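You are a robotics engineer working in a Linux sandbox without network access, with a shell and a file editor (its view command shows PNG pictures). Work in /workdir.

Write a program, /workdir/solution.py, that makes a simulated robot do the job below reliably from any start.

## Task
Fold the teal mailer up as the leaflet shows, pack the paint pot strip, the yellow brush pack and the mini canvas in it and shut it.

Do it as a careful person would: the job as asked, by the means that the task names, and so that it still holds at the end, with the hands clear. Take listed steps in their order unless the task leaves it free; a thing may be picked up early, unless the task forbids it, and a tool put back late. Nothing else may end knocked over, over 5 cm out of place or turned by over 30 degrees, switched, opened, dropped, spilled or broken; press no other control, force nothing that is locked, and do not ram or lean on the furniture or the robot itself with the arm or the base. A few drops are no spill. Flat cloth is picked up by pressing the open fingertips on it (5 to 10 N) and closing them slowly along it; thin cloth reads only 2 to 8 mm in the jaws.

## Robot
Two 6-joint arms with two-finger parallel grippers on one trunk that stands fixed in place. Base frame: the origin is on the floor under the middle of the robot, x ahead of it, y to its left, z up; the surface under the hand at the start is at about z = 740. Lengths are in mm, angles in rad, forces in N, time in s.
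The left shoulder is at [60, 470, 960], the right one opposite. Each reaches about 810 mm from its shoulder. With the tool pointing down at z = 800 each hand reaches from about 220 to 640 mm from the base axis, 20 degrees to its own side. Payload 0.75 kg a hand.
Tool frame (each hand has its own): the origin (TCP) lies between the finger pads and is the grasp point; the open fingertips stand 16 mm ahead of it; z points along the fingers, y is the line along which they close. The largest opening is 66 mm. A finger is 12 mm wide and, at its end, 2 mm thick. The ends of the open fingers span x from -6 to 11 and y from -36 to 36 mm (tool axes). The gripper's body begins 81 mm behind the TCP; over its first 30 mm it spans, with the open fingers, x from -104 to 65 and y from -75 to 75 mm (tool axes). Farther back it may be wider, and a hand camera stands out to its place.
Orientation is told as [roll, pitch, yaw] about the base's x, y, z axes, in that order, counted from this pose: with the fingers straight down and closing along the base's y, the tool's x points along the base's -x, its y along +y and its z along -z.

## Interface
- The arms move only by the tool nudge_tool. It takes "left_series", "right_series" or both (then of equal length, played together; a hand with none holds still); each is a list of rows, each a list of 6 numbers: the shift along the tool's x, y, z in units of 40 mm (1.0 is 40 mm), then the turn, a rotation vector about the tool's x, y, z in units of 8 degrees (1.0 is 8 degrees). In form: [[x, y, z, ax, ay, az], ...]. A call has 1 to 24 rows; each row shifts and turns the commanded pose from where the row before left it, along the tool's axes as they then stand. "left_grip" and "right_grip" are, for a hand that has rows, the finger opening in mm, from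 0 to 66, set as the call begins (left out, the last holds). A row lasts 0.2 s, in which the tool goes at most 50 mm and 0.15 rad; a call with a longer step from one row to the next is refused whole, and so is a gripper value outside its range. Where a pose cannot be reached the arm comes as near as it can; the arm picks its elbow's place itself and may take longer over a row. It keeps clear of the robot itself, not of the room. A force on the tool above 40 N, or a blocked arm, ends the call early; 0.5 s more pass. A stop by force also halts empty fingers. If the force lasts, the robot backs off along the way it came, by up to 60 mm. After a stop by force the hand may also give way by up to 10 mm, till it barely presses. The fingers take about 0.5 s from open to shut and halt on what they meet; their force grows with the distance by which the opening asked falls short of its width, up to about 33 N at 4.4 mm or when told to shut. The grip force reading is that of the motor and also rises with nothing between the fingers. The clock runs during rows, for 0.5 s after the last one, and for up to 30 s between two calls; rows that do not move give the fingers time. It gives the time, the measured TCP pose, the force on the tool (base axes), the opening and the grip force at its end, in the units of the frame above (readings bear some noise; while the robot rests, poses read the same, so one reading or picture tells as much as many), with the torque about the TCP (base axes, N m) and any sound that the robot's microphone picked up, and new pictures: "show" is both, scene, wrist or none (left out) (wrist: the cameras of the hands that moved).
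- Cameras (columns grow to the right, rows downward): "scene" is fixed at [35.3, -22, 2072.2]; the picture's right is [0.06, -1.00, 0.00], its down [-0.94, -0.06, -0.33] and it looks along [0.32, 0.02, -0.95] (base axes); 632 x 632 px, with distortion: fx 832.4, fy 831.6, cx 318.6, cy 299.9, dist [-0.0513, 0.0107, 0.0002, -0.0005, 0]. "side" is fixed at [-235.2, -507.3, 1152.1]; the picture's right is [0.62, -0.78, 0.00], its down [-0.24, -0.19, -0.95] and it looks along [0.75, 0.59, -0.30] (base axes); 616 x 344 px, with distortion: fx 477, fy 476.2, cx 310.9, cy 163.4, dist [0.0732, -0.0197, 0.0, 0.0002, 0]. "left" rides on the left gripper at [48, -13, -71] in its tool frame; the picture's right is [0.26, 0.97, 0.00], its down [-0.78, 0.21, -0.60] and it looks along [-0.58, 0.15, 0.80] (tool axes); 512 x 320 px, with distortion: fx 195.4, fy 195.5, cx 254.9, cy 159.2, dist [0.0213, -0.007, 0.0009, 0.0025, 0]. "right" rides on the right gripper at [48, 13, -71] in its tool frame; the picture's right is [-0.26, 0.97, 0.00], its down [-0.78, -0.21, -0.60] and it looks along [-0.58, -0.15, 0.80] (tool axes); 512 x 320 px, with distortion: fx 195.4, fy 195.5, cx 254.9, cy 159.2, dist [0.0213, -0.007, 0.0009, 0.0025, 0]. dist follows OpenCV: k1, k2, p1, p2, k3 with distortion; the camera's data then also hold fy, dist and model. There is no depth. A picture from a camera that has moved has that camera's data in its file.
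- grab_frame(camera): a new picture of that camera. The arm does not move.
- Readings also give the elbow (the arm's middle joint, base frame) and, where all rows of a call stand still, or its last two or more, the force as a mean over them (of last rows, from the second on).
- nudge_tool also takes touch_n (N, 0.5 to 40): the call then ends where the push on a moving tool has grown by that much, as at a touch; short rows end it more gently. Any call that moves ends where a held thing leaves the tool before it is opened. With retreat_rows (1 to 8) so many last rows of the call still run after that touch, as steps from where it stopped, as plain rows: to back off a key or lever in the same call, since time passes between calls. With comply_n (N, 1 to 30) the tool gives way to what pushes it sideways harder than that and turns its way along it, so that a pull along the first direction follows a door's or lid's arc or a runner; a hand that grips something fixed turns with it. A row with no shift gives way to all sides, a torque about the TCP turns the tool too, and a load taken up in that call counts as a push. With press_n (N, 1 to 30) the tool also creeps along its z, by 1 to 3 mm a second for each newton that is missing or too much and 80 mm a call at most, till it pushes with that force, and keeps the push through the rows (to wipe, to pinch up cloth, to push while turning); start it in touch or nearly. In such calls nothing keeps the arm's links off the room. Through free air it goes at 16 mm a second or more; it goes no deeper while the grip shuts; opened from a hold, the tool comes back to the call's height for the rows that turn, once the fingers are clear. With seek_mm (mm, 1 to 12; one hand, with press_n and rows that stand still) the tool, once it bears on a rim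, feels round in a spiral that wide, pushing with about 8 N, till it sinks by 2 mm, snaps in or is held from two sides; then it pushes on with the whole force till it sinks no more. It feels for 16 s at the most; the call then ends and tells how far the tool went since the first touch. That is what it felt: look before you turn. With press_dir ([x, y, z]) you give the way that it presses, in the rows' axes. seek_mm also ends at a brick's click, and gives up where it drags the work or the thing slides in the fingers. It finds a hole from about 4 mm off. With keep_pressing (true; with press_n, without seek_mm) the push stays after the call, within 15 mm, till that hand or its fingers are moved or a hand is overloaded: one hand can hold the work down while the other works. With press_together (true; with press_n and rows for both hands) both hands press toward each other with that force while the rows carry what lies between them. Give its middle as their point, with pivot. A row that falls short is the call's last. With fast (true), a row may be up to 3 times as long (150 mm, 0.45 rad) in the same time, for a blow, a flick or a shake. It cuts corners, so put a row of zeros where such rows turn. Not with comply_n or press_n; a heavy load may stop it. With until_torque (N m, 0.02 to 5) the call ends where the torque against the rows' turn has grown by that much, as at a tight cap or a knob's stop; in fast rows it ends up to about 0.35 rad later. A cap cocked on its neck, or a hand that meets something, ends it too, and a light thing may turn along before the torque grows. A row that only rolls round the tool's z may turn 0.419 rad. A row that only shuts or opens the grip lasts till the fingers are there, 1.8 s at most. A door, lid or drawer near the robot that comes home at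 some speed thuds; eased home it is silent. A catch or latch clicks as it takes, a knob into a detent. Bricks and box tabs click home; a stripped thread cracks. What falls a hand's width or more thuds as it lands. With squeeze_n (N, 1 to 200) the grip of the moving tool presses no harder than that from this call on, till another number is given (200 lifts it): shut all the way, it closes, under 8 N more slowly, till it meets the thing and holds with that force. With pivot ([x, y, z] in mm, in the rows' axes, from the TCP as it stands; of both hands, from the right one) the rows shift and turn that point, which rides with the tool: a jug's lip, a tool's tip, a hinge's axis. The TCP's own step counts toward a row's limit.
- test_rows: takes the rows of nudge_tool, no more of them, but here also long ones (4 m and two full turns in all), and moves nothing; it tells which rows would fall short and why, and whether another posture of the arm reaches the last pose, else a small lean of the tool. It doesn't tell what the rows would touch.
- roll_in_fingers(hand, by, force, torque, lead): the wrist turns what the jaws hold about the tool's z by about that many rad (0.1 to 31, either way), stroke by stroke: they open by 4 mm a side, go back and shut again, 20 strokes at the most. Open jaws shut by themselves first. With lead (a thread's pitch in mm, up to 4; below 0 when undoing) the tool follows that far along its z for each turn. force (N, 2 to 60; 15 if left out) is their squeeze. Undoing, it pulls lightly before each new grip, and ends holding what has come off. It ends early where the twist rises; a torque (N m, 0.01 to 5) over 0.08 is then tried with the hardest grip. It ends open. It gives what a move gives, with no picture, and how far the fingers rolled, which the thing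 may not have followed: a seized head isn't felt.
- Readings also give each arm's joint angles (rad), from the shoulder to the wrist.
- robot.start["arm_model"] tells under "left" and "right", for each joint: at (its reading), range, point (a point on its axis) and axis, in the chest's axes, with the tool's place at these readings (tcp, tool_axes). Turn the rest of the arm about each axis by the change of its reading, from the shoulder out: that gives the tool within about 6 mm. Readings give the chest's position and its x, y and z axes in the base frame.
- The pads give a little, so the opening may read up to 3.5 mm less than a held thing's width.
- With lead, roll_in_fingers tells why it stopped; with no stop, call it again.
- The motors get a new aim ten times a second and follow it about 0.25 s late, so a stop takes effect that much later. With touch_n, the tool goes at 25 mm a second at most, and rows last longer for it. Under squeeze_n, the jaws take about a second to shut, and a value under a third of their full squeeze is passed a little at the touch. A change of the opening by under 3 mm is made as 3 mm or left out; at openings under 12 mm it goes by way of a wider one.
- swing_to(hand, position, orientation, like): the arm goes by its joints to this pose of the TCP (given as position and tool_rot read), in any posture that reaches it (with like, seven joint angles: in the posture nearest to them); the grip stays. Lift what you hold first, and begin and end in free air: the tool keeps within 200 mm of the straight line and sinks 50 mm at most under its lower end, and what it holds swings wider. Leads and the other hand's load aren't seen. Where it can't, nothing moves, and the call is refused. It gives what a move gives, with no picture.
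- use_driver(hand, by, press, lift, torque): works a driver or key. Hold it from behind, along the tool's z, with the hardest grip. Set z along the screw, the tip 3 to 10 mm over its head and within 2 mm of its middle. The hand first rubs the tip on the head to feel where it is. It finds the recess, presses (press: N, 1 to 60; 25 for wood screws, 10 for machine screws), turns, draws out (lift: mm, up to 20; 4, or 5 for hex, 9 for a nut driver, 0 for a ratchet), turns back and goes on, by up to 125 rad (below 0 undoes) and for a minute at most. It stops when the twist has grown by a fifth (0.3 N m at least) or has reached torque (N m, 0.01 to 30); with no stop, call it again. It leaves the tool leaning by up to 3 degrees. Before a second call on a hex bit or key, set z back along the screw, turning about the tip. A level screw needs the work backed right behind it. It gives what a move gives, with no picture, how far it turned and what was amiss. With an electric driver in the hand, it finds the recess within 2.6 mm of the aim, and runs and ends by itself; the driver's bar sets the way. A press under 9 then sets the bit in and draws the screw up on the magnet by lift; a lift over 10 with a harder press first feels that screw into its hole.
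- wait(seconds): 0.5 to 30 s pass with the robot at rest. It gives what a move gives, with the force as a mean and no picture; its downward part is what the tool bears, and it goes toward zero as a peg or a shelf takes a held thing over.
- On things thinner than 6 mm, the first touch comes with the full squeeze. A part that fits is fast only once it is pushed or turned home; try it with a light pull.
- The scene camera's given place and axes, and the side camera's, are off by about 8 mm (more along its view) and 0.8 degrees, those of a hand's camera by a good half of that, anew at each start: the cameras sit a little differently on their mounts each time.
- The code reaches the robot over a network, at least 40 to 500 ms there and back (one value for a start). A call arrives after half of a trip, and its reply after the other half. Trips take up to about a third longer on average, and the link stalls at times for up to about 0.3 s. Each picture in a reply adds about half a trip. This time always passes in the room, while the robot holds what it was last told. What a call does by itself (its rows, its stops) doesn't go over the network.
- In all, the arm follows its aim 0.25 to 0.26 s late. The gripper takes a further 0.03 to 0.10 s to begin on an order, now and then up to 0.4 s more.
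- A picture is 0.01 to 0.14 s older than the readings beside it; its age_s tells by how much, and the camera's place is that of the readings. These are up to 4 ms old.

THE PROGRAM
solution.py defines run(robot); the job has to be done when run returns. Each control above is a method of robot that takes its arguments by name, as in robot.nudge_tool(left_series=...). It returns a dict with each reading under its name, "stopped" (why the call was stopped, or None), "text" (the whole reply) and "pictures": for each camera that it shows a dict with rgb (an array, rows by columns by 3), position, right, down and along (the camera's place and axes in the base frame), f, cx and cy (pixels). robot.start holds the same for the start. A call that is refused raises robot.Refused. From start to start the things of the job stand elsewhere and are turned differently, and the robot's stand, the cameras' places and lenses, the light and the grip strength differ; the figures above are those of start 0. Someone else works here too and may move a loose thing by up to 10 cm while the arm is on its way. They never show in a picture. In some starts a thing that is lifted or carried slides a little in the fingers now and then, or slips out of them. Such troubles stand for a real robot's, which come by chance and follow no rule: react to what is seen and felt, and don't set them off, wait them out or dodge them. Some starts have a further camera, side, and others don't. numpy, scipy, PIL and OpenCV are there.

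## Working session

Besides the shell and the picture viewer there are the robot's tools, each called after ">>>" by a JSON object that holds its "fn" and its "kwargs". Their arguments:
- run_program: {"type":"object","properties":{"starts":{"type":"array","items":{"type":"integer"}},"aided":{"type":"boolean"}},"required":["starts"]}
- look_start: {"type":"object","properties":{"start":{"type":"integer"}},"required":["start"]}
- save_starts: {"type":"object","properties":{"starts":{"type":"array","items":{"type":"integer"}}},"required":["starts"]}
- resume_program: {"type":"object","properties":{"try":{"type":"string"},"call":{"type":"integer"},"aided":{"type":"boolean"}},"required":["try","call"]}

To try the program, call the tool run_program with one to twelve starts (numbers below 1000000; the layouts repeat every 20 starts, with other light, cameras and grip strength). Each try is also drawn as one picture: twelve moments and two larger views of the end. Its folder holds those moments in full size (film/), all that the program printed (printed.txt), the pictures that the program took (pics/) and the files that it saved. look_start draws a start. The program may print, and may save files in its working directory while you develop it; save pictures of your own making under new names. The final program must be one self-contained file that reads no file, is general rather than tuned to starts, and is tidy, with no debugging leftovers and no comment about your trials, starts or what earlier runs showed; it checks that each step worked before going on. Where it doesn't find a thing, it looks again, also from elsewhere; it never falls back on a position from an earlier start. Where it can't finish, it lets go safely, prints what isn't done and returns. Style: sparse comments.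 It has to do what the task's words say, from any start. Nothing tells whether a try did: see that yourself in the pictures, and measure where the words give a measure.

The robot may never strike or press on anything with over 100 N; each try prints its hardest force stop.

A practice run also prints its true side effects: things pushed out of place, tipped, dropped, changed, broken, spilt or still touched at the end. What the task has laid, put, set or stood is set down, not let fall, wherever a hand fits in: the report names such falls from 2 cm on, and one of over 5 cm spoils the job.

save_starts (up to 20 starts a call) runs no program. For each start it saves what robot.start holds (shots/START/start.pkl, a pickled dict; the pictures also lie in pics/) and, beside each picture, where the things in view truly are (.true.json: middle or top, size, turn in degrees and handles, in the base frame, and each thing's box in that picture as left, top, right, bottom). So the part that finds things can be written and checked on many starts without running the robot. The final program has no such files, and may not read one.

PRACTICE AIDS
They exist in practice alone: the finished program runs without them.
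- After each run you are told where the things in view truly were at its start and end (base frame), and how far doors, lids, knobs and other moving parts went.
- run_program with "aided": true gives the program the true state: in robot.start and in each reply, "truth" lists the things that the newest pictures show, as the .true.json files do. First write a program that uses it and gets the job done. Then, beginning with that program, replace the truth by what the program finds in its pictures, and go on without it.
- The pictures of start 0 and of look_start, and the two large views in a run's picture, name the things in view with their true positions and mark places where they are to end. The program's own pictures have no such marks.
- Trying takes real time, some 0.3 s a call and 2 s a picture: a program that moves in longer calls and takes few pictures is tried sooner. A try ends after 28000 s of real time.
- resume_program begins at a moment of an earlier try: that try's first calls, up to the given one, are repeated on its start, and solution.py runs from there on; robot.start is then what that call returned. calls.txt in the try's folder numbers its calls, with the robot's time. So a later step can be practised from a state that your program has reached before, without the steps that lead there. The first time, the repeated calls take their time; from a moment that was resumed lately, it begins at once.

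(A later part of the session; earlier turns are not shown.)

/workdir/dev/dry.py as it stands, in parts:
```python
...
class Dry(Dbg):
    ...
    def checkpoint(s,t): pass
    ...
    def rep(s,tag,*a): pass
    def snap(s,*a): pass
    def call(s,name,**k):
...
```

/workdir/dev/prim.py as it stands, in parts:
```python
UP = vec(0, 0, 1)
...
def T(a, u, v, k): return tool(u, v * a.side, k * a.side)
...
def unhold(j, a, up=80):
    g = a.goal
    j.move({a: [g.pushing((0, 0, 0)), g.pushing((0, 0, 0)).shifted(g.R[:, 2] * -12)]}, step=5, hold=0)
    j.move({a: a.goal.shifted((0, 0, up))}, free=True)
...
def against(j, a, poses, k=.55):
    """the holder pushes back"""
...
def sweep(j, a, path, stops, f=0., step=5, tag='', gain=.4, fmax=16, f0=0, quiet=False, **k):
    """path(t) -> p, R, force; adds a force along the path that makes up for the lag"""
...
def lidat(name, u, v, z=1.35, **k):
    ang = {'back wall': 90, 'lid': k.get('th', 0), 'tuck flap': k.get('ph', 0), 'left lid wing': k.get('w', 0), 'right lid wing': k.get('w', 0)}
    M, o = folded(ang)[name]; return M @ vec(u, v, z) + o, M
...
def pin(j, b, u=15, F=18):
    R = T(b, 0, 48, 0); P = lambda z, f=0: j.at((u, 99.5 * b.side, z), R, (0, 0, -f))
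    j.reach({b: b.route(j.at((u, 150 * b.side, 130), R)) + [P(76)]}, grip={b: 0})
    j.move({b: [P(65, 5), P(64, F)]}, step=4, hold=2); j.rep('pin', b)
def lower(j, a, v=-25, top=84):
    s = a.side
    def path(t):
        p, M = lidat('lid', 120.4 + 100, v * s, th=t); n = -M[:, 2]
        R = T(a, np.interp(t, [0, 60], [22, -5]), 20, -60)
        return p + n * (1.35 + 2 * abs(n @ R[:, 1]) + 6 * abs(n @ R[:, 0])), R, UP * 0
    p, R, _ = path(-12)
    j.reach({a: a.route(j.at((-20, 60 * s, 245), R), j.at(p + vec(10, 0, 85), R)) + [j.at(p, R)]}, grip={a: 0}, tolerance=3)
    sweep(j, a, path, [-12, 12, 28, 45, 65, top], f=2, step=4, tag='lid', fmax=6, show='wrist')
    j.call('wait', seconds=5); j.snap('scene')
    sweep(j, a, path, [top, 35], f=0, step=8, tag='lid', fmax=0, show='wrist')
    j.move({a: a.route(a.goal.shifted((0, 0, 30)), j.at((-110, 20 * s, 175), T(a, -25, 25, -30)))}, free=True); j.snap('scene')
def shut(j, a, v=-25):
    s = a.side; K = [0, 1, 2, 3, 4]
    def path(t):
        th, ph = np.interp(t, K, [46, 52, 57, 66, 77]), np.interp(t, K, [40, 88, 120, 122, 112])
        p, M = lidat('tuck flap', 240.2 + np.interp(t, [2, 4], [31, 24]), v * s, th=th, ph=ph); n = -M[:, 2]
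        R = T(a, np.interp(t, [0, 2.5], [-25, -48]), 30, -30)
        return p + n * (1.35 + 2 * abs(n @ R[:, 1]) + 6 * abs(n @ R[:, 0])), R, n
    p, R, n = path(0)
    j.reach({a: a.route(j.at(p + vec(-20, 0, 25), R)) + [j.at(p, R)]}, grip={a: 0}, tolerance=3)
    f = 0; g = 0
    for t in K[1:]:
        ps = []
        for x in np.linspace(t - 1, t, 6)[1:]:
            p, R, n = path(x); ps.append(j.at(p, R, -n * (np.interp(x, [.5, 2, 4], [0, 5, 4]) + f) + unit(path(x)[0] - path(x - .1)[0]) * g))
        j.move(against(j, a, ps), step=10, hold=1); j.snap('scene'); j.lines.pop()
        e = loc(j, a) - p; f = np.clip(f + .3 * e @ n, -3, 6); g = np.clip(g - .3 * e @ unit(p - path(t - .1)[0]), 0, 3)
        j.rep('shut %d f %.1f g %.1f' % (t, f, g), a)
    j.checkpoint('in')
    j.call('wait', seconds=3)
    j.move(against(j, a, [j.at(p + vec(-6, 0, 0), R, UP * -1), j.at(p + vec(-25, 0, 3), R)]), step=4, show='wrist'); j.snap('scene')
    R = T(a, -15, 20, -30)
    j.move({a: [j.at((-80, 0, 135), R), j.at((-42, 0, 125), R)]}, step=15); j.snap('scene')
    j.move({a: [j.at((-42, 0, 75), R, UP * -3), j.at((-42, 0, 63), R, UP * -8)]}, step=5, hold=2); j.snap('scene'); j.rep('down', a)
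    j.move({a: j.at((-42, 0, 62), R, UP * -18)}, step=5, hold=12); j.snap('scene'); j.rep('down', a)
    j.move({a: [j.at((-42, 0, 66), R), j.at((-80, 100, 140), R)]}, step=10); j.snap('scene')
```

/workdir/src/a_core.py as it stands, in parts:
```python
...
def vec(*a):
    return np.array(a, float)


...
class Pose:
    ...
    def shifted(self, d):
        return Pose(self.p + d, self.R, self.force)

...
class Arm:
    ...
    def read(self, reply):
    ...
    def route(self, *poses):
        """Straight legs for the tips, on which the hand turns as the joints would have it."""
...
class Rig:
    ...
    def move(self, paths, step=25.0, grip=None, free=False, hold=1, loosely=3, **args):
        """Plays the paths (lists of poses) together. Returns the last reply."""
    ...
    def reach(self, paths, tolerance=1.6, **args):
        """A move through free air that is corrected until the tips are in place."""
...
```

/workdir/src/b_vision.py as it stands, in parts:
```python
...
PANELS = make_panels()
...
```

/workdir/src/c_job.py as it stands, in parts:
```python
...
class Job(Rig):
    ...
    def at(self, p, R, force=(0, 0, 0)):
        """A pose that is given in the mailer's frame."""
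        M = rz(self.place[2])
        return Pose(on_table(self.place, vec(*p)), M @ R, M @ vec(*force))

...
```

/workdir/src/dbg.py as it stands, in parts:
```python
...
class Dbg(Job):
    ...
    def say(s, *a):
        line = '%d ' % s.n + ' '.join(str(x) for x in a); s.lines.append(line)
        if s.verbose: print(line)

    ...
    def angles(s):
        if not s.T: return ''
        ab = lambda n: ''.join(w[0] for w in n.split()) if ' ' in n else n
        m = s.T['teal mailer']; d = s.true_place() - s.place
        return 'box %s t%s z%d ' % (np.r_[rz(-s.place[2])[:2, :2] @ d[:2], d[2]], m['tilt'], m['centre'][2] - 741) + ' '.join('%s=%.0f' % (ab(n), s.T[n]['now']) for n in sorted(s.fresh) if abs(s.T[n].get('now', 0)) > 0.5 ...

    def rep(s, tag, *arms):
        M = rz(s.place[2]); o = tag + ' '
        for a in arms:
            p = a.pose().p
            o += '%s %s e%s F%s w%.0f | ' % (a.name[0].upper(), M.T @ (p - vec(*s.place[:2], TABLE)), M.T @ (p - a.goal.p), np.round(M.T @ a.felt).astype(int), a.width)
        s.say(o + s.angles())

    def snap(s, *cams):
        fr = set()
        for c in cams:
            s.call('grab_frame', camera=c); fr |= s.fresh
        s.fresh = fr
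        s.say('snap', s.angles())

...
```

>>> {"fn": "resume_program", "kwargs": {"try": "054_start16", "call": 363, "aided": true}}

```text
start 16: the program ran to its end; ended at 916 s after 48 calls; force stops 0; side effects: kit box right roll is still touched; picture: runs/056_start16/film.png
truly, at the start (base frame, mm): teal mailer middle [350.0, -20.0, 741.0], turned -93.0 degrees; paint pot strip middle [442.0, 382.0, 749.0], turned 10.0 degrees; teal mailer inside top [354.0, -20.0, 743.0], turned -93.0 degrees; yellow brush pack middle [593.0, -249.0, 748.0], turned 50.0 degrees; mini canvas middle [454.0, -358.0, 748.0], turned 92.0 degrees; teal mailer left wall top middle [360.0, 146.0, 741.0], turned to 0.0 degrees (shut 90.0, open 0.0); teal mailer left inner wall middle [362.0, 178.0, 741.0], turned to 0.0 degrees (shut 90.0, open 0.0); teal mailer left outer wall middle [358.0, 113.0, 741.0], turned to 0.0 degrees (shut 90.0, open 0.0); teal mailer left back ear middle [447.0, 102.0, 741.0], turned to 0.0 degrees (shut 90.0, open 0.0); teal mailer left front ear middle [268.0, 112.0, 741.0], turned to -0.0 degrees (shut 90.0, open 0.0); teal mailer left lid wing middle [538.0, 83.0, 741.0], turned to 0.0 degrees (shut 90.0, open 0.0); teal mailer back wall middle [441.0, -25.0, 741.0], turned to -0.0 degrees (shut 90.0, open 0.0); teal mailer right wall top middle [341.0, -185.0, 741.0], turned to 0.0 degrees (shut 90.0, open 0.0); teal mailer right inner wall middle [339.0, -218.0, 741.0], turned to 0.0 degrees (shut 90.0, open 0.0); teal mailer right outer wall middle [343.0, -153.0, 741.0], turned to 0.0 degrees (shut 90.0, open 0.0); teal mailer right back ear middle [433.0, -152.0, 741.0], turned to 0.0 degrees (shut 90.0, open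 0.0)
truly, at the end (base frame, mm): teal mailer middle [422.0, 13.0, 741.0], turned -94.0 degrees; paint pot strip middle [440.0, 352.0, 749.0], turned 10.0 degrees; teal mailer inside top [426.0, 12.0, 743.0], turned -94.0 degrees; yellow brush pack middle [593.0, -249.0, 748.0], turned 50.0 degrees; mini canvas middle [454.0, -358.0, 748.0], turned 92.0 degrees; teal mailer right wall top middle [416.0, -87.0, 801.0], turned to 81.1 degrees (shut 90.0, open 0.0); teal mailer right outer wall middle [415.0, -90.0, 771.0], turned to 90.4 degrees (shut 90.0, open 0.0); teal mailer right inner wall middle [416.0, -83.0, 772.0], turned to 98.1 degrees (shut 90.0, open 0.0); teal mailer right back ear middle [450.0, -90.0, 770.0], turned to 90.0 degrees (shut 90.0, open 0.0); teal mailer right lid wing middle [459.0, -80.0, 862.0], turned to 95.2 degrees (shut 90.0, open 0.0); teal mailer right front ear middle [382.0, -85.0, 770.0], turned to 90.0 degrees (shut 90.0, open 0.0); teal mailer back wall middle [484.0, 8.0, 771.0], turned to 89.2 degrees (shut 90.0, open 0.0); teal mailer lid middle [487.0, 8.0, 860.0], turned to -1.2 degrees (shut 90.0, open 0.0); teal mailer front wall middle [361.0, 17.0, 771.0], turned to 90.3 degrees (shut 90.0, open 0.0); teal mailer tuck flap middle [466.0, 9.0, 932.0], turned to 64.4 degrees (shut 90.0, open 0.0); teal mailer left lid wing middle [472.0, 101.0, 863.0], turned to 91.2 degrees (shut 90.0, open 0.0)
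truly, parts that move: teal mailer left wall top turns from 90 (shut) to 0 (open) degrees: 0 at the start, 0 to 81.6 on the way, 81.6 at the end; teal mailer left inner wall turns from 90 (shut) to 0 (open) degrees: 0 at the start, 0 to 97.7 on the way, 97.6 at the end; teal mailer left outer wall turns from 90 (shut) to 0 (open) degrees: 0 at the start, 0 to 89.6 on the way, 89.6 at the end; teal mailer left back ear turns from 90 (shut) to 0 (open) degrees: 0 at the start, 0 to 89.5 on the way, 89.5 at the end; teal mailer left front ear turns from 90 (shut) to 0 (open) degrees: -0 at the start, -0 to 89.5 on the way, 89.5 at the end; teal mailer left lid wing turns from 90 (shut) to 0 (open) degrees: 0 at the start, 0 to 155 on the way, 91.2 at the end; teal mailer back wall turns from 90 (shut) to 0 (open) degrees: -0 at the start, -0 to 89.3 on the way, 89.2 at the end; teal mailer right wall top turns from 90 (shut) to 0 (open) degrees: 0 at the start, 0 to 81.1 on the way, 81.1 at the end
369 clasp L [-61.6  50.   29.9] e[-0.1 -0.  -0.1] F[ 1 -1 17] w2 | box [-1.  -0.1  0. ] t0 z1 llw=73 lid=-1 rlw=79
377 right lid wing 164 f 1.3 lag -0.2 R [ 51.6 -58.5 115.2] e[ 0.2 -0.2 -1.3] F[-5 -4  2] w0 | box [-2.1  0.9  0. ] t0 z0 lid=-3 rlw=162 tf=64
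378 snap box [-2.1  0.9  0. ] t0 z0 lid=-3 rlw=162 tf=64
380 back 72 f 0.0 lag 1.3 R [  27.1 -109.6  112.9] e[ 0.2 -1.1 -2. ] F[-3 -2  0] w0 | box [-2.1  0.9  0. ] t0 z1 lid=-1 rlw=95
385 snap box [-0.1  1.   0. ] t0 z0 llw=73 lid=-1 rlw=95 tf=64
391 clasp R [-61.6 -49.8  29. ] e[ 0.4 -0.3  0.1] F[ 0 -1 20] w2 | box [0. 0. 0.] t0 z1 llw=73 lid=-1 rlw=95
400 left lid wing 164 f 2.0 lag -0.7 L [ 53.6  61.7 117.3] e[2.2 3.4 0.8] F[-7  3  1] w0 | box [ 0.1 -1.   0. ] t0 z0 llw=154 lid=-5 tf=64
401 snap box [ 0.1 -1.   0. ] t0 z0 llw=154 lid=-5 tf=64
403 back 72 f 0.0 lag 0.7 L [ 26.7 109.2 115.1] e[-0.2  0.8  0.2] F[-5  2  0] w0 | box [0. 0. 0.] t0 z1 llw=91 lid=-1
408 snap box [1.9 1.1 0. ] t0 z0 llw=91 rlw=95
408 checkpoint flaps
411 pin R [  14.1 -100.3   64.2] e[-0.9 -0.8  0.2] F[-1 -3 21] w0 | box [-0.1  1.   0. ] t0 z0 llw=91 lid=-1 rlw=95 tf=64
411 Traceback (most recent call last):
  File "solution.py", line 686, in run
    experiment(j)
    ~~~~~~~~~~^^^
  File "solution.py", line 1086, in experiment
    lower(j, a)
    ~~~~~^^^^^^
  File "solution.py", line 929, in lower
    j.reach({a: a.route(j.at((-20, 60 * s, 245), R), j.at(p + vec(10, 0, 85), R)) + [j.at(p, R)]}, grip={a: 0}, tolerance=3)
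                ~~~~~~~^^^^^^^^^^^^^^^^^^^^^^^^^^^^^^^^^^^^^^^^^^^^^^^^^^^^^^^^^^
  File "solution.py", line 169, in route
    raise Failed('a pose is out of the %s arm\'s reach' % self.name)
<run_path>.Failed: a pose is out of the left arm's reach
```

```bash
cd /workdir; python3 - <<'E'
s=open('dev/prim.py').read()
s=s.replace("def lower(j, a, v=-25, top=84):","def lower(j, a, v=15, top=84):").replace("R = T(a, np.interp(t, [0, 60], [22, -5]), 20, -60)","R = T(a, np.interp(t, [0, 60], [18, -10]), np.interp(t, [0, 70], [55, 28]), np.interp(t, [0, 70], [-90, -60]))")
s=s.replace("j.reach({a: a.route(j.at((-20, 60 * s, 245), R), j.at(p + vec(10, 0, 85), R)) + [j.at(p, R)]}, grip={a: 0}, tolerance=3)","j.reach({a: a.route(j.at(vec(p[0], 135 * s, 205), R)) + [j.at(p, R)]}, grip={a: 0}, tolerance=3)")
open('dev/prim.py','w').write(s)
E
cat > dev/x34.py <<'E'
def experiment(j):
    L, R = j.arms
    j.mute = [n for n in PANELS if 'wall' in n or 'ear' in n]
    a, b = L, R
    pin(j, b)
    lower(j, a)
    j.checkpoint('low')
    shut(j, a)
    unhold(j, b)
    j.call('wait', seconds=20); j.snap('scene', 'side')
E
dev/mk x34; python3 dev/dry.py "[(420,10,-4)]" | awk '{k=$2 $3; if(k!=p)print; p=k}'; dev/mk x34 runs/056_start16/state_flaps.txt
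```

```text
12 lower 933   left J5min 27 jump 14 elbow 78 J46 66
14 shut 948   left J5min 13 jump 14 elbow 96 J46 88Traceback (most recent call last):
  File "/workdir/dev/dry.py", line 45, in <module>
    try: experiment(j); print('done',pl,j.n)
         ~~~~~~~~~~^^^
  File "<string>", line 1081, in experiment
  File "<string>", line 948, in shut
IndexError: pop from empty list
```

```bash
cd /workdir; python3 - <<'E'
s=open('dev/prim.py').read()
s=s.replace("R = T(a, np.interp(t, [0, 2.5], [-25, -48]), 30, -30)","R = T(a, np.interp(t, [0, 2.5], [-25, -48]), 0, 0)").replace("T(a, -25, 25, -30)))}, free=True); j.snap('scene')","T(a, -25, 5, 0)))}, free=True); j.snap('scene')").replace("; j.lines.pop()","").replace("R = T(a, -15, 20, -30)","R = T(a, -15, 5, 0)")
open('dev/prim.py','w').write(s)
E
dev/mk x34; python3 dev/dry.py "[(420,10,-4)]" | awk '{k=$2 $3; if(k!=p)print; p=k}'; dev/mk x34 runs/056_start16/state_flaps.txt
```

```text
done (420, 10, -4) 26
```

>>> {"fn": "resume_program", "kwargs": {"try": "056_start16", "call": 408, "aided": true}}

```text
start 16: the program ran to its end; ended at 1002 s after 40 calls; force stops 0; side effects: none; picture: runs/057_start16/film.png
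truly, at the start (base frame, mm): teal mailer middle [350.0, -20.0, 741.0], turned -93.0 degrees; paint pot strip middle [442.0, 382.0, 749.0], turned 10.0 degrees; teal mailer inside top [354.0, -20.0, 743.0], turned -93.0 degrees; yellow brush pack middle [593.0, -249.0, 748.0], turned 50.0 degrees; mini canvas middle [454.0, -358.0, 748.0], turned 92.0 degrees; teal mailer left wall top middle [360.0, 146.0, 741.0], turned to 0.0 degrees (shut 90.0, open 0.0); teal mailer left inner wall middle [362.0, 178.0, 741.0], turned to 0.0 degrees (shut 90.0, open 0.0); teal mailer left outer wall middle [358.0, 113.0, 741.0], turned to 0.0 degrees (shut 90.0, open 0.0); teal mailer left back ear middle [447.0, 102.0, 741.0], turned to 0.0 degrees (shut 90.0, open 0.0); teal mailer left front ear middle [268.0, 112.0, 741.0], turned to -0.0 degrees (shut 90.0, open 0.0); teal mailer left lid wing middle [538.0, 83.0, 741.0], turned to 0.0 degrees (shut 90.0, open 0.0); teal mailer back wall middle [441.0, -25.0, 741.0], turned to -0.0 degrees (shut 90.0, open 0.0); teal mailer right wall top middle [341.0, -185.0, 741.0], turned to 0.0 degrees (shut 90.0, open 0.0); teal mailer right inner wall middle [339.0, -218.0, 741.0], turned to 0.0 degrees (shut 90.0, open 0.0); teal mailer right outer wall middle [343.0, -153.0, 741.0], turned to 0.0 degrees (shut 90.0, open 0.0); teal mailer right back ear middle [433.0, -152.0, 741.0], turned to 0.0 degrees (shut 90.0, open 0.0)
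truly, at the end (base frame, mm): teal mailer middle [447.0, 18.0, 741.0], turned -102.0 degrees; paint pot strip middle [440.0, 352.0, 749.0], turned 10.0 degrees; yellow brush pack middle [593.0, -249.0, 748.0], turned 50.0 degrees; mini canvas middle [454.0, -358.0, 748.0], turned 92.0 degrees; teal mailer right lid wing middle [429.0, -70.0, 822.0], turned to 95.0 degrees (shut 90.0, open 0.0); teal mailer right wall top middle [426.0, -80.0, 801.0], turned to 81.5 degrees (shut 90.0, open 0.0); teal mailer tuck flap middle [396.0, 30.0, 862.0], turned to 69.3 degrees (shut 90.0, open 0.0); teal mailer right outer wall middle [425.0, -83.0, 771.0], turned to 89.6 degrees (shut 90.0, open 0.0); teal mailer right inner wall middle [427.0, -76.0, 772.0], turned to 97.7 degrees (shut 90.0, open 0.0); teal mailer left lid wing middle [468.0, 108.0, 822.0], turned to 91.0 degrees (shut 90.0, open 0.0); teal mailer lid middle [463.0, 15.0, 838.0], turned to 52.0 degrees (shut 90.0, open 0.0); teal mailer right front ear middle [393.0, -72.0, 770.0], turned to 89.5 degrees (shut 90.0, open 0.0); teal mailer left wall top middle [469.0, 116.0, 801.0], turned to 82.4 degrees (shut 90.0, open 0.0); teal mailer front wall middle [387.0, 32.0, 771.0], turned to 89.3 degrees (shut 90.0, open 0.0); teal mailer left inner wall middle [468.0, 113.0, 772.0], turned to 96.9 degrees (shut 90.0, open 0.0); teal mailer left outer wall middle [469.0, 120.0, 771.0], turned to 89.6 degrees (shut 90.0, open 0.0)
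truly, parts that move: teal mailer left wall top turns from 90 (shut) to 0 (open) degrees: 0 at the start, 0 to 82.4 on the way, 82.4 at the end; teal mailer left inner wall turns from 90 (shut) to 0 (open) degrees: 0 at the start, 0 to 97.7 on the way, 96.9 at the end; teal mailer left outer wall turns from 90 (shut) to 0 (open) degrees: 0 at the start, 0 to 89.6 on the way, 89.6 at the end; teal mailer left back ear turns from 90 (shut) to 0 (open) degrees: 0 at the start, 0 to 89.6 on the way, 89.6 at the end; teal mailer left front ear turns from 90 (shut) to 0 (open) degrees: -0 at the start, -0 to 89.5 on the way, 89.5 at the end; teal mailer left lid wing turns from 90 (shut) to 0 (open) degrees: 0 at the start, 0 to 155 on the way, 91 at the end; teal mailer back wall turns from 90 (shut) to 0 (open) degrees: -0 at the start, -0 to 91.3 on the way, 89 at the end; teal mailer right wall top turns from 90 (shut) to 0 (open) degrees: 0 at the start, 0 to 81.5 on the way, 81.5 at the end
   0.3] F[-1 -2 21] w0 | box [0.9 1.1 0. ] t0 z0 llw=91 lid=-1 rlw=95
413 lid 12 f 2.0 lag 1.0 L [ 46.9  16.4 158. ] e[ 1.2  1.4 -1.1] F[ 9 -4 -2] w0 | box [-0.1  1.   0. ] t0 z0 llw=91 lid=13 rlw=95 tf=64
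414 lid 28 f 2.4 lag 2.6 L [ 22.9  19.3 150.9] e[ 3.1  4.3 -0.5] F[ 8 -2  0] w0 | box [-10.   -0.7   6. ] t0 z0 llw=91 lid=19 rlw=95 tf=64
415 lid 45 f 3.5 lag 1.2 L [ -2.6  17.9 134.8] e[ 2.2  2.9 -0.6] F[ 7 -5  0] w0 | box [-10.   -0.7   6. ] t0 z0 llw=91 lid=38 rlw=95 tf=64
416 lid 65 f 4.0 lag 2.3 L [-24.2  16.3 109.1] e[2.5 1.3 1.3] F[0 3 4] w0 | box [-10.   -0.7   7. ] t0 z0 llw=91 lid=60 rlw=95 tf=64
417 lid 84 f 4.9 lag -1.4 L [-37.6  18.2  73.9] e[-0.1  3.2 -1.3] F[ 1 -2  4] w0 | box [-10.   -0.7   7. ] t0 z0 llw=91 lid=85 rlw=95 tf=62
419 snap box [-10.   -0.7   7. ] t0 z0 llw=91 lid=85 rlw=95 tf=59
420 lid 35 f 0.0 lag 0.8 L [  9.   17.  147.5] e[-0.2  2.   1.8] F[-5  4  0] w0 | box [-10.   -0.7   7. ] t0 z0 llw=91 lid=52 rlw=95 tf=58
422 snap box [-10.   -0.7   7. ] t0 z0 llw=91 lid=52 rlw=95 tf=58
422 checkpoint low
426 snap box [-10.   -0.7   7. ] t0 z1 llw=91 lid=62 rlw=95 tf=71
426 shut 1 f 1.7 g 0.6 L [-62.5 -26.2 112.2] e[-7.3 -1.2  0. ] F[-3  1  3] w0 | box [-10.   -0.7   7. ] t0 z1 llw=91 lid=62 rlw=95 tf=71
428 snap box [-10.   -0.7   6. ] t0 z0 llw=91 lid=52 rlw=95 tf=111
428 shut 2 f 3.3 g 2.4 L [-51.3 -31.2  97.9] e[-5.2 -6.2  3.1] F[-3  0  2] w0 | box [-10.   -0.7   6. ] t0 z0 llw=91 lid=52 rlw=95 tf=111
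430 snap box [-10.   -0.7   6. ] t0 z0 llw=91 lid=48 rlw=95 tf=116
430 shut 3 f 1.6 g 3.0 L [-44.8 -23.7  84.2] e[5.2 1.3 3.3] F[-2  0  3] w0 | box [-10.   -0.7   6. ] t0 z0 llw=91 lid=48 rlw=95 tf=116
432 snap box [-10.   -0.7   6. ] t0 z0 llw=91 lid=59 rlw=95 tf=110
432 shut 4 f 1.1 g 3.0 L [-55.8 -24.7  63.8] e[1.6 0.3 1.3] F[-1 -1  2] w0 | box [-10.   -0.7   6. ] t0 z0 llw=91 lid=59 rlw=95 tf=110
432 checkpoint in
435 snap box [-9.  -0.6  6. ] t0 z0 llw=91 lid=52 rlw=95 tf=67
437 snap box [-9.  -0.6  6. ] t1 z3 llw=91 lid=30 rlw=95 tf=106
439 snap box [ 7.   0.5 -1. ] t0 z0 llw=91 lid=64 rlw=95 tf=112
439 down L [-48.4   4.4  54.3] e[-6.4  4.4 -8.7] F[-2  0  8] w0 | box [ 7.   0.5 -1. ] t0 z0 llw=91 lid=64 rlw=95 tf=112
441 snap box [ 7.   0.5 -1. ] t0 z0 llw=91 lid=64 rlw=95 tf=112
441 down L [-48.6   4.4  54. ] e[-6.6  4.4 -8. ] F[-2  1 17] w0 | box [ 7.   0.5 -1. ] t0 z0 llw=91 lid=64 rlw=95 tf=112
443 snap box [24.5  7.7 -8. ] t0 z0 llw=91 lid=52 rlw=95 tf=69
448 snap box [24.5  7.7 -8. ] t0 z0 llw=91 lid=52 rlw=95 tf=69
```

```bash
cd /workdir; python3 - <<'E'
s=open('dev/prim.py').read()
s=s[:s.index('def lower(j')]+'''def lower(j, a, v=-10, top=84):
    s = a.side
    def path(t):
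        p, M = lidat('lid', 240.2, v * s, th=t)
        R = T(a, 0, np.interp(t, [0, 70], [45, 30]), 0)
        return p + vec(np.interp(t, [0, 60], [-1, 5]), 0, 3), R, -M[:, 0] * np.interp(t, [0, 15, 30, 50, 80], [13, 13, 6, 3, 0])
    p, R, F = path(-1)
    j.reach({a: a.route(j.at(p + vec(-10, 50 * s, 45), R)) + [j.at(p + UP * 16, R)]}, grip={a: 0}, tolerance=2)
    j.move({a: [j.at(p + UP * 2, R, UP * -3), j.at(p, R, F)]}, step=4, show='wrist'); j.rep('top', a)
    sweep(j, a, path, [-1, 12, 26, 45, 65, top], f=3, step=4, tag='lid', fmax=6, show='wrist')
    j.call('wait', seconds=5); j.snap('scene')
    sweep(j, a, lambda t: path(t)[:2] + (UP * 0,), [top, 42], f=0, step=8, tag='lid', fmax=0, show='wrist')
    j.move({a: a.route(a.goal.shifted((0, 0, 20)), j.at((-90, 0, 175), T(a, -30, 5, -90)))}, free=True); j.snap('scene')
def shut(j, a, v=-30, w=33):
    s = a.side; K = [0, 1, 2, 3, 4]
    R = T(a, -38, 0, -90); y = R[:, 1] * np.sign(R[2, 1])
    def path(t):
        th, ph = np.interp(t, K, [50, 55, 56, 67, 78]), np.interp(t, K, [35, 88, 121, 122, 115])
        p, M = lidat('tuck flap', 240.2 + np.interp(t, [1, 4], [32, 25]), v * s, th=th, ph=ph); n = -M[:, 2]
        return p + n * 2 + y * w / 2, R, n
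    p, R, n = path(0)
    j.reach({a: a.route(j.at(p + vec(-10, 0, 15), R)) + [j.at(p, R)]}, grip={a: w}, tolerance=3)
    for t in K[1:]:
        ps = []
        for x in np.linspace(t - 1, t, 6)[1:]:
            p, R, n = path(x); ps.append(j.at(p, R, -n * np.interp(x, [.5, 2, 4], [0, 4, 3]) - UP * np.interp(x, [2, 4], [0, 3])))
        j.move(against(j, a, ps), step=10, hold=1); j.snap('scene')
        j.rep('shut %d' % t, a)
    j.checkpoint('in')
    upper = p + y * w / 2
    R2 = T(a, -8, 0, -90); y2 = R2[:, 1] * np.sign(R2[0, 1])
    j.move(against(j, a, [j.at(upper - y2 * w / 2 + vec(-6, 0, 1), R2, UP * -3)]), step=5, hold=1); j.snap('scene'); j.rep('turned', a)
    P = lambda z, F: j.at(vec(-38, v * s, z) - y2 * 22, R2, UP * -F)
    j.move({a: P(80, 3)}, grip={a: 44}, step=5, hold=1)
    j.move({a: P(63, 8)}, step=4, hold=2); j.snap('scene'); j.rep('down', a)
    j.move({a: P(62, 18)}, step=5, hold=12); j.snap('scene'); j.rep('down', a)
    j.move({a: [P(66, 0), P(100, 0), j.at((-90, 100, 140), R2)]}, step=8); j.snap('scene')
'''
open('dev/prim.py','w').write(s)
s=open('src/dbg.py').read()
s=s.replace("        s.say('snap', s.angles())","        if say: s.say('snap', s.angles())").replace("def snap(s, *cams):","def snap(s, *cams, say=True):")
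open('src/dbg.py','w').write(s)
s=open('dev/prim.py').read()
s=s.replace("j.snap('scene')\n        j.rep('shut","j.snap('scene', say=0)\n        j.rep('shut").replace("j.snap('scene'); j.rep(","j.snap('scene', say=0); j.rep(")
open('dev/prim.py','w').write(s)
E
sed -i 's/def snap(s,\*a): pass/def snap(s,*a,**k): pass/' dev/dry.py
dev/mk x34; python3 dev/dry.py "[(420,10,-4)]" | awk '{k=$2 $3; if(k!=p)print; p=k}'; dev/mk x34 runs/056_start16/state_flaps.txt
```

```text
done (420, 10, -4) 26
```

>>> {"fn": "resume_program", "kwargs": {"try": "056_start16", "call": 408, "aided": true}}

```text
start 16: the program ran to its end; ended at 1002 s after 40 calls; force stops 0; side effects: none; picture: runs/058_start16/film.png
truly, at the start (base frame, mm): teal mailer middle [350.0, -20.0, 741.0], turned -93.0 degrees; paint pot strip middle [442.0, 382.0, 749.0], turned 10.0 degrees; teal mailer inside top [354.0, -20.0, 743.0], turned -93.0 degrees; yellow brush pack middle [593.0, -249.0, 748.0], turned 50.0 degrees; mini canvas middle [454.0, -358.0, 748.0], turned 92.0 degrees; teal mailer left wall top middle [360.0, 146.0, 741.0], turned to 0.0 degrees (shut 90.0, open 0.0); teal mailer left inner wall middle [362.0, 178.0, 741.0], turned to 0.0 degrees (shut 90.0, open 0.0); teal mailer left outer wall middle [358.0, 113.0, 741.0], turned to 0.0 degrees (shut 90.0, open 0.0); teal mailer left back ear middle [447.0, 102.0, 741.0], turned to 0.0 degrees (shut 90.0, open 0.0); teal mailer left front ear middle [268.0, 112.0, 741.0], turned to -0.0 degrees (shut 90.0, open 0.0); teal mailer left lid wing middle [538.0, 83.0, 741.0], turned to 0.0 degrees (shut 90.0, open 0.0); teal mailer back wall middle [441.0, -25.0, 741.0], turned to -0.0 degrees (shut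 90.0, open 0.0); teal mailer right wall top middle [341.0, -185.0, 741.0], turned to 0.0 degrees (shut 90.0, open 0.0); teal mailer right inner wall middle [339.0, -218.0, 741.0], turned to 0.0 degrees (shut 90.0, open 0.0); teal mailer right outer wall middle [343.0, -153.0, 741.0], turned to 0.0 degrees (shut 90.0, open 0.0); teal mailer right back ear middle [433.0, -152.0, 741.0], turned to 0.0 degrees (shut 90.0, open 0.0)
truly, at the end (base frame, mm): paint pot strip middle [440.0, 352.0, 749.0], turned 10.0 degrees; yellow brush pack middle [593.0, -249.0, 748.0], turned 50.0 degrees; mini canvas middle [454.0, -358.0, 748.0], turned 92.0 degrees; teal mailer right wall top middle [417.0, -86.0, 801.0], turned to 81.3 degrees (shut 90.0, open 0.0); teal mailer right lid wing middle [418.0, -76.0, 776.0], turned to 95.1 degrees (shut 90.0, open 0.0); teal mailer left wall top middle [431.0, 114.0, 801.0], turned to 81.7 degrees (shut 90.0, open 0.0); teal mailer right inner wall middle [417.0, -83.0, 773.0], turned to 97.9 degrees (shut 90.0, open 0.0); teal mailer right outer wall middle [417.0, -90.0, 771.0], turned to 89.6 degrees (shut 90.0, open 0.0); teal mailer left lid wing middle [430.0, 105.0, 776.0], turned to 91.1 degrees (shut 90.0, open 0.0); teal mailer left inner wall middle [431.0, 110.0, 772.0], turned to 97.6 degrees (shut 90.0, open 0.0); teal mailer front wall middle [362.0, 18.0, 771.0], turned to 89.5 degrees (shut 90.0, open 0.0); teal mailer tuck flap middle [365.0, 18.0, 770.0], turned to 88.3 degrees (shut 90.0, open 0.0); teal mailer lid middle [425.0, 14.0, 798.0], turned to 91.2 degrees (shut 90.0, open 0.0); teal mailer back wall middle [485.0, 9.0, 771.0], turned to 90.9 degrees (shut 90.0, open 0.0); mailer leaflet middle [756.0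, 139.0, 873.0], turned -95.0 degrees
truly, parts that move: teal mailer left wall top turns from 90 (shut) to 0 (open) degrees: 0 at the start, 0 to 81.7 on the way, 81.7 at the end; teal mailer left inner wall turns from 90 (shut) to 0 (open) degrees: 0 at the start, 0 to 97.6 on the way, 97.6 at the end; teal mailer left outer wall turns from 90 (shut) to 0 (open) degrees: 0 at the start, 0 to 89.6 on the way, 89.6 at the end; teal mailer left back ear turns from 90 (shut) to 0 (open) degrees: 0 at the start, 0 to 0 on the way, 0 at the end; teal mailer left front ear turns from 90 (shut) to 0 (open) degrees: -0 at the start, -0 to -0 on the way, -0 at the end; teal mailer left lid wing turns from 90 (shut) to 0 (open) degrees: 0 at the start, 0 to 91.2 on the way, 91.1 at the end; teal mailer back wall turns from 90 (shut) to 0 (open) degrees: -0 at the start, -0 to 91.3 on the way, 90.9 at the end; teal mailer right wall top turns from 90 (shut) to 0 (open) degrees: 0 at the start, 0 to 81.3 on the way, 81.3 at the end
411 pin R [  14.1 -100.4   64.3] e[-0.9 -0.9  0.3] F[ 0 -1 20] w0 | box [0.9 1.1 0. ] t0 z0 llw=91 lid=-1 rlw=95
414 top L [ 61.3  -9.7 182.8] e[-1.3  0.3 -0.2] F[ 1  1 15] w0 | box [-0.1  1.   0. ] t0 z0 llw=91 lid=4 rlw=95 tf=65
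415 lid 12 f 3.0 lag -3.8 L [ 33.4  -9.7 178.1] e[-3.4  0.3 -2.3] F[ 4 -3  9] w0 | box [0.9 1.1 0. ] t0 z0 llw=91 lid=16 rlw=95 tf=65
416 lid 26 f 1.5 lag 1.2 L [ 12.4  -9.6 169.9] e[ 1.8  0.4 -1. ] F[ 5 -3  4] w0 | box [0.9 1.1 0. ] t0 z0 llw=91 lid=26 rlw=95 tf=65
417 lid 45 f 1.9 lag 0.4 L [-18.4  -8.8 147.2] e[ 1.3  1.2 -0.7] F[ 5 -5  0] w0 | box [0.9 1.1 0. ] t0 z0 llw=91 lid=45 rlw=95 tf=65
418 lid 65 f 2.1 lag 0.5 L [-41.5  -8.9 114.1] e[0.6 1.1 0.3] F[1 1 3] w0 | box [0.9 1.1 0. ] t0 z0 llw=91 lid=64 rlw=95 tf=65
419 lid 84 f 2.3 lag 0.6 L [-52.4  -8.5  76.4] e[0.2 1.5 0.6] F[ 1 -1  3] w0 | box [0.9 1.1 0. ] t0 z0 llw=91 lid=83 rlw=95 tf=64
421 snap box [0.9 1.1 0. ] t0 z0 llw=91 lid=84 rlw=95 tf=64
422 lid 42 f 0.0 lag -0.2 L [-15.4  -8.7 152. ] e[ 0.   1.3 -0.2] F[-4  3  0] w0 | box [0.9 1.1 0. ] t0 z0 llw=91 lid=52 rlw=95 tf=63
424 snap box [0.9 1.1 0. ] t0 z0 llw=91 lid=52 rlw=95 tf=63
424 checkpoint low
427 shut 1 L [-48.2 -30.3 115.2] e[-3.7 -0.3  0.4] F[-5  7  2] w33 | box [0.9 1.1 0. ] t0 z0 llw=91 lid=58 rlw=95 tf=78
429 shut 2 L [-34.6 -34.8 110.7] e[-6.3 -4.8  2.9] F[-6  5  3] w34 | box [0.9 1.1 0. ] t0 z0 llw=91 lid=59 rlw=95 tf=102
431 shut 3 L [-38.5 -34.6  92.8] e[-5.  -4.6  2.8] F[-3 -2  3] w33 | box [0.9 1.1 0. ] t0 z0 llw=91 lid=68 rlw=95 tf=104
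433 shut 4 L [-43.1 -34.1  73.3] e[-4.1 -4.1  2.8] F[ 0 -2  4] w32 | box [0.9 1.1 0. ] t0 z0 llw=91 lid=80 rlw=95 tf=97
433 checkpoint in
435 turned L [-48.8 -28.4  78.2] e[-0.4  1.6 -1.1] F[-4  6  2] w32 | box [1.9 2.1 0. ] t0 z0 llw=91 lid=80 rlw=95 tf=97
438 down L [-58.9 -25.4  57.4] e[ 0.9  4.6 -2.5] F[-1  4 10] w44 | box [1.9 2.1 0. ] t0 z0 llw=91 lid=91 rlw=95 tf=88
440 down L [-59.  -25.5  57.3] e[ 0.7  4.5 -1.6] F[-2  5 19] w45 | box [1.9 2.1 0. ] t0 z0 llw=91 lid=91 rlw=95 tf=88
443 snap box [1.9 2.1 0. ] t0 z0 llw=91 lid=91 rlw=95 tf=88
448 snap box [1.9 2.1 0. ] t0 z0 llw=91 lid=91 rlw=95 tf=88
```

View /workdir/runs/058_start16/film.png

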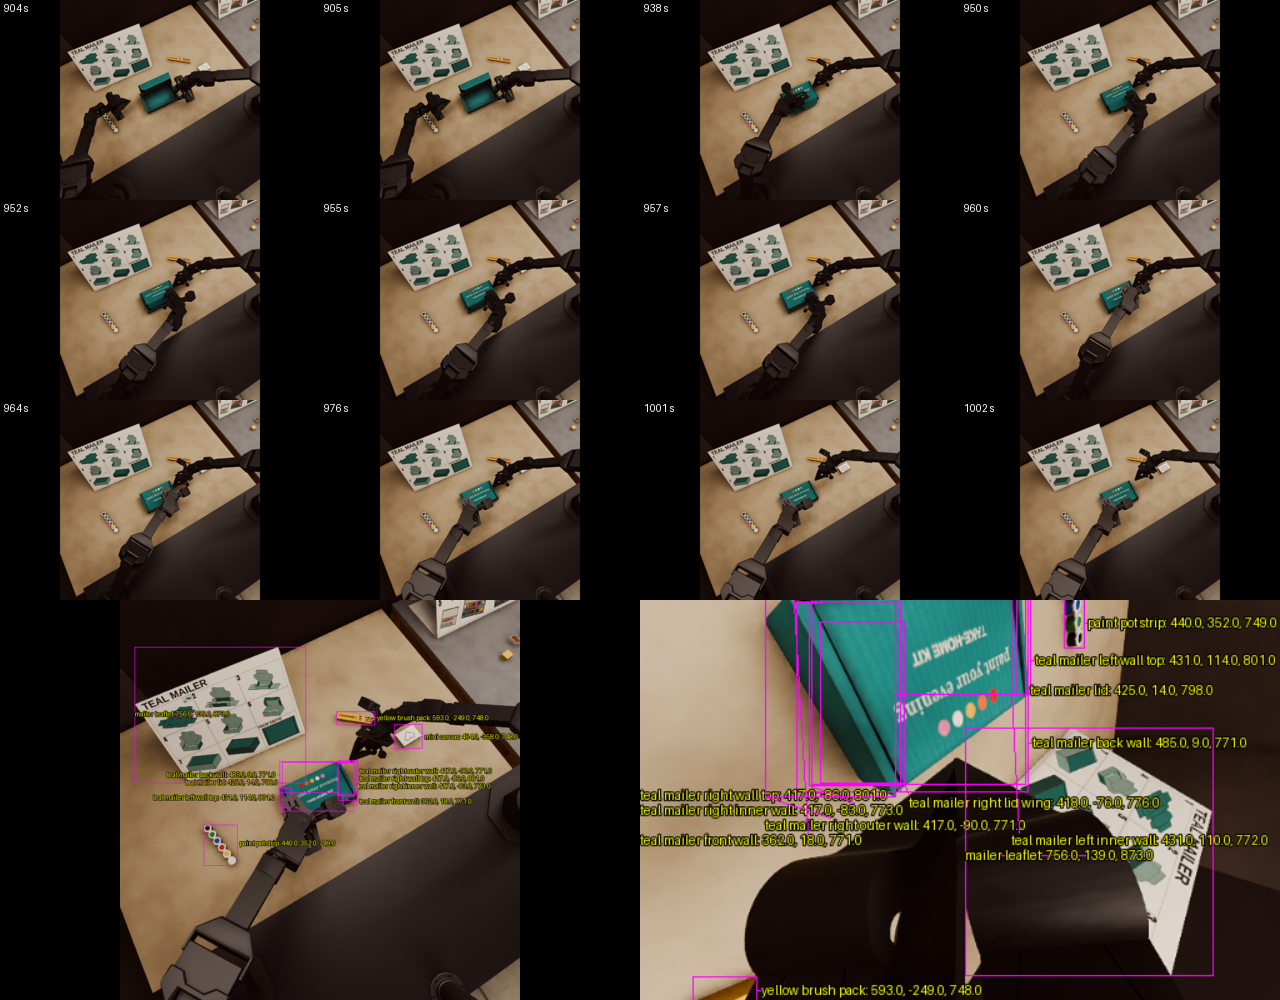

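```bash
cd /workdir; python3 - <<'E'
import json,glob,cv2,numpy as np,pickle
ims=[]
for s in range(20):
    t=json.load(open(f'shots/{s}/pics/000_scene.true.json')); t=t if isinstance(t,list) else t.get('things',t)
    o=[]
    for e in t:
        n=e['name']
        if n.startswith('teal mailer ') and 'inside' not in n: continue
        if s==0: print(e)
        if 'inside' in n: continue
        o.append('%s %s %s'%(n.split()[1][:5],[int(x) for x in e.get('centre',e.get('top'))[:2]],e.get('yaw')))
    print(s,' | '.join(sorted(o)), 'side' if glob.glob(f'shots/{s}/pics/000_side.png') else '')
    ims.append(cv2.resize(cv2.imread(f'shots/{s}/pics/000_scene.png'),(380,380),interpolation=cv2.INTER_AREA))
cv2.imwrite('tmp/v.png',np.vstack([np.hstack(ims[i:i+5]) for i in range(0,20,5)]))
E
```

```text
{'name': 'teal mailer', 'centre': [363.0, 41.0, 741.0], 'size': [206.0, 123.0, 3.0], 'yaw': -96.0, 'tilt': 0, 'foot_top_z': [740.0, 743.0], 'box': [229, 330, 364, 420]}
{'name': 'paint pot strip', 'centre': [504.0, 285.0, 749.0], 'size': [154.0, 24.0, 19.0], 'yaw': -47.0, 'tilt': 0, 'foot_top_z': [740.0, 759.0], 'box': [120, 253, 188, 313]}
{'name': 'teal mailer inside', 'top': [367.0, 40.0, 743.0], 'size': [162.0, 96.0], 'yaw': -96.0}
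{'name': 'yellow brush pack', 'centre': [616.0, -268.0, 748.0], 'size': [155.0, 28.0, 16.0], 'yaw': -93.0, 'tilt': 0, 'foot_top_z': [740.0, 756.0], 'box': [440, 226, 533, 253]}
{'name': 'mini canvas', 'centre': [518.0, -208.0, 748.0], 'size': [76.0, 51.0, 16.0], 'yaw': -7.0, 'tilt': 0, 'foot_top_z': [740.0, 756.0], 'box': [433, 267, 469, 315]}
0 brush [616, -268] -93.0 | canva [518, -208] -7.0 | maile [363, 41] -96.0 | pot [504, 285] -47.0 side
1 brush [459, -357] -81.0 | canva [427, -202] 117.0 | maile [275, -28] -89.0 | pot [431, 335] 106.0 side
2 brush [499, -297] -10.0 | canva [484, -188] -170.0 | maile [328, 112] -57.0 | pot [494, 516] -46.0 side
3 brush [486, -291] 137.0 | canva [326, -336] -29.0 | maile [266, 21] -76.0 | pot [469, 351] -97.0 side
4 brush [410, -327] 97.0 | canva [550, -226] 8.0 | maile [328, 43] -63.0 | pot [355, 326] -169.0 side
5 brush [612, -151] -59.0 | canva [430, -272] -96.0 | maile [328, 46] -78.0 | pot [654, 282] -146.0 side
6 brush [577, -181] -154.0 | canva [369, -283] -173.0 | maile [323, 116] -97.0 | pot [722, 313] 153.0 side
7 brush [558, -398] -39.0 | canva [417, -304] -58.0 | maile [312, -65] -94.0 | pot [402, 263] 17.0 side
8 brush [481, -166] -77.0 | canva [264, -251] 25.0 | maile [281, 109] -75.0 | pot [534, 475] 169.0 side
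9 brush [523, -327] -6.0 | canva [280, -337] -174.0 | maile [301, -62] -56.0 | pot [527, 271] -125.0 side
10 brush [518, -186] -9.0 | canva [357, -305] -34.0 | maile [286, 10] -92.0 | pot [467, 305] 61.0 side
11 brush [560, -404] 131.0 | canva [398, -308] -141.0 | maile [356, -95] -117.0 | pot [575, 341] 90.0 side
12 brush [641, -304] 74.0 | canva [417, -490] -69.0 | maile [283, -102] -100.0 | pot [393, 249] 18.0 side
13 brush [541, -344] 149.0 | canva [347, -329] -162.0 | maile [307, -22] -82.0 | pot [467, 380] 76.0 side
14 brush [571, -391] 98.0 | canva [368, -245] -81.0 | maile [339, 36] -63.0 | pot [659, 412] -35.0 side
15 brush [379, -378] 47.0 | canva [426, -247] -86.0 | maile [252, -54] -84.0 | pot [453, 234] 29.0 side
16 brush [593, -249] 50.0 | canva [454, -358] 92.0 | maile [350, -20] -93.0 | pot [442, 382] 10.0 side
17 brush [451, -267] -103.0 | canva [258, -238] 177.0 | maile [338, 100] -114.0 | pot [580, 298] 110.0 side
18 brush [543, -291] 88.0 | canva [455, -252] -152.0 | maile [296, -3] -87.0 | pot [330, 306] 127.0 side
19 brush [644, -223] 118.0 | canva [286, -345] 155.0 | maile [342, -56] -74.0 | pot [468, 399] -19.0 side
```

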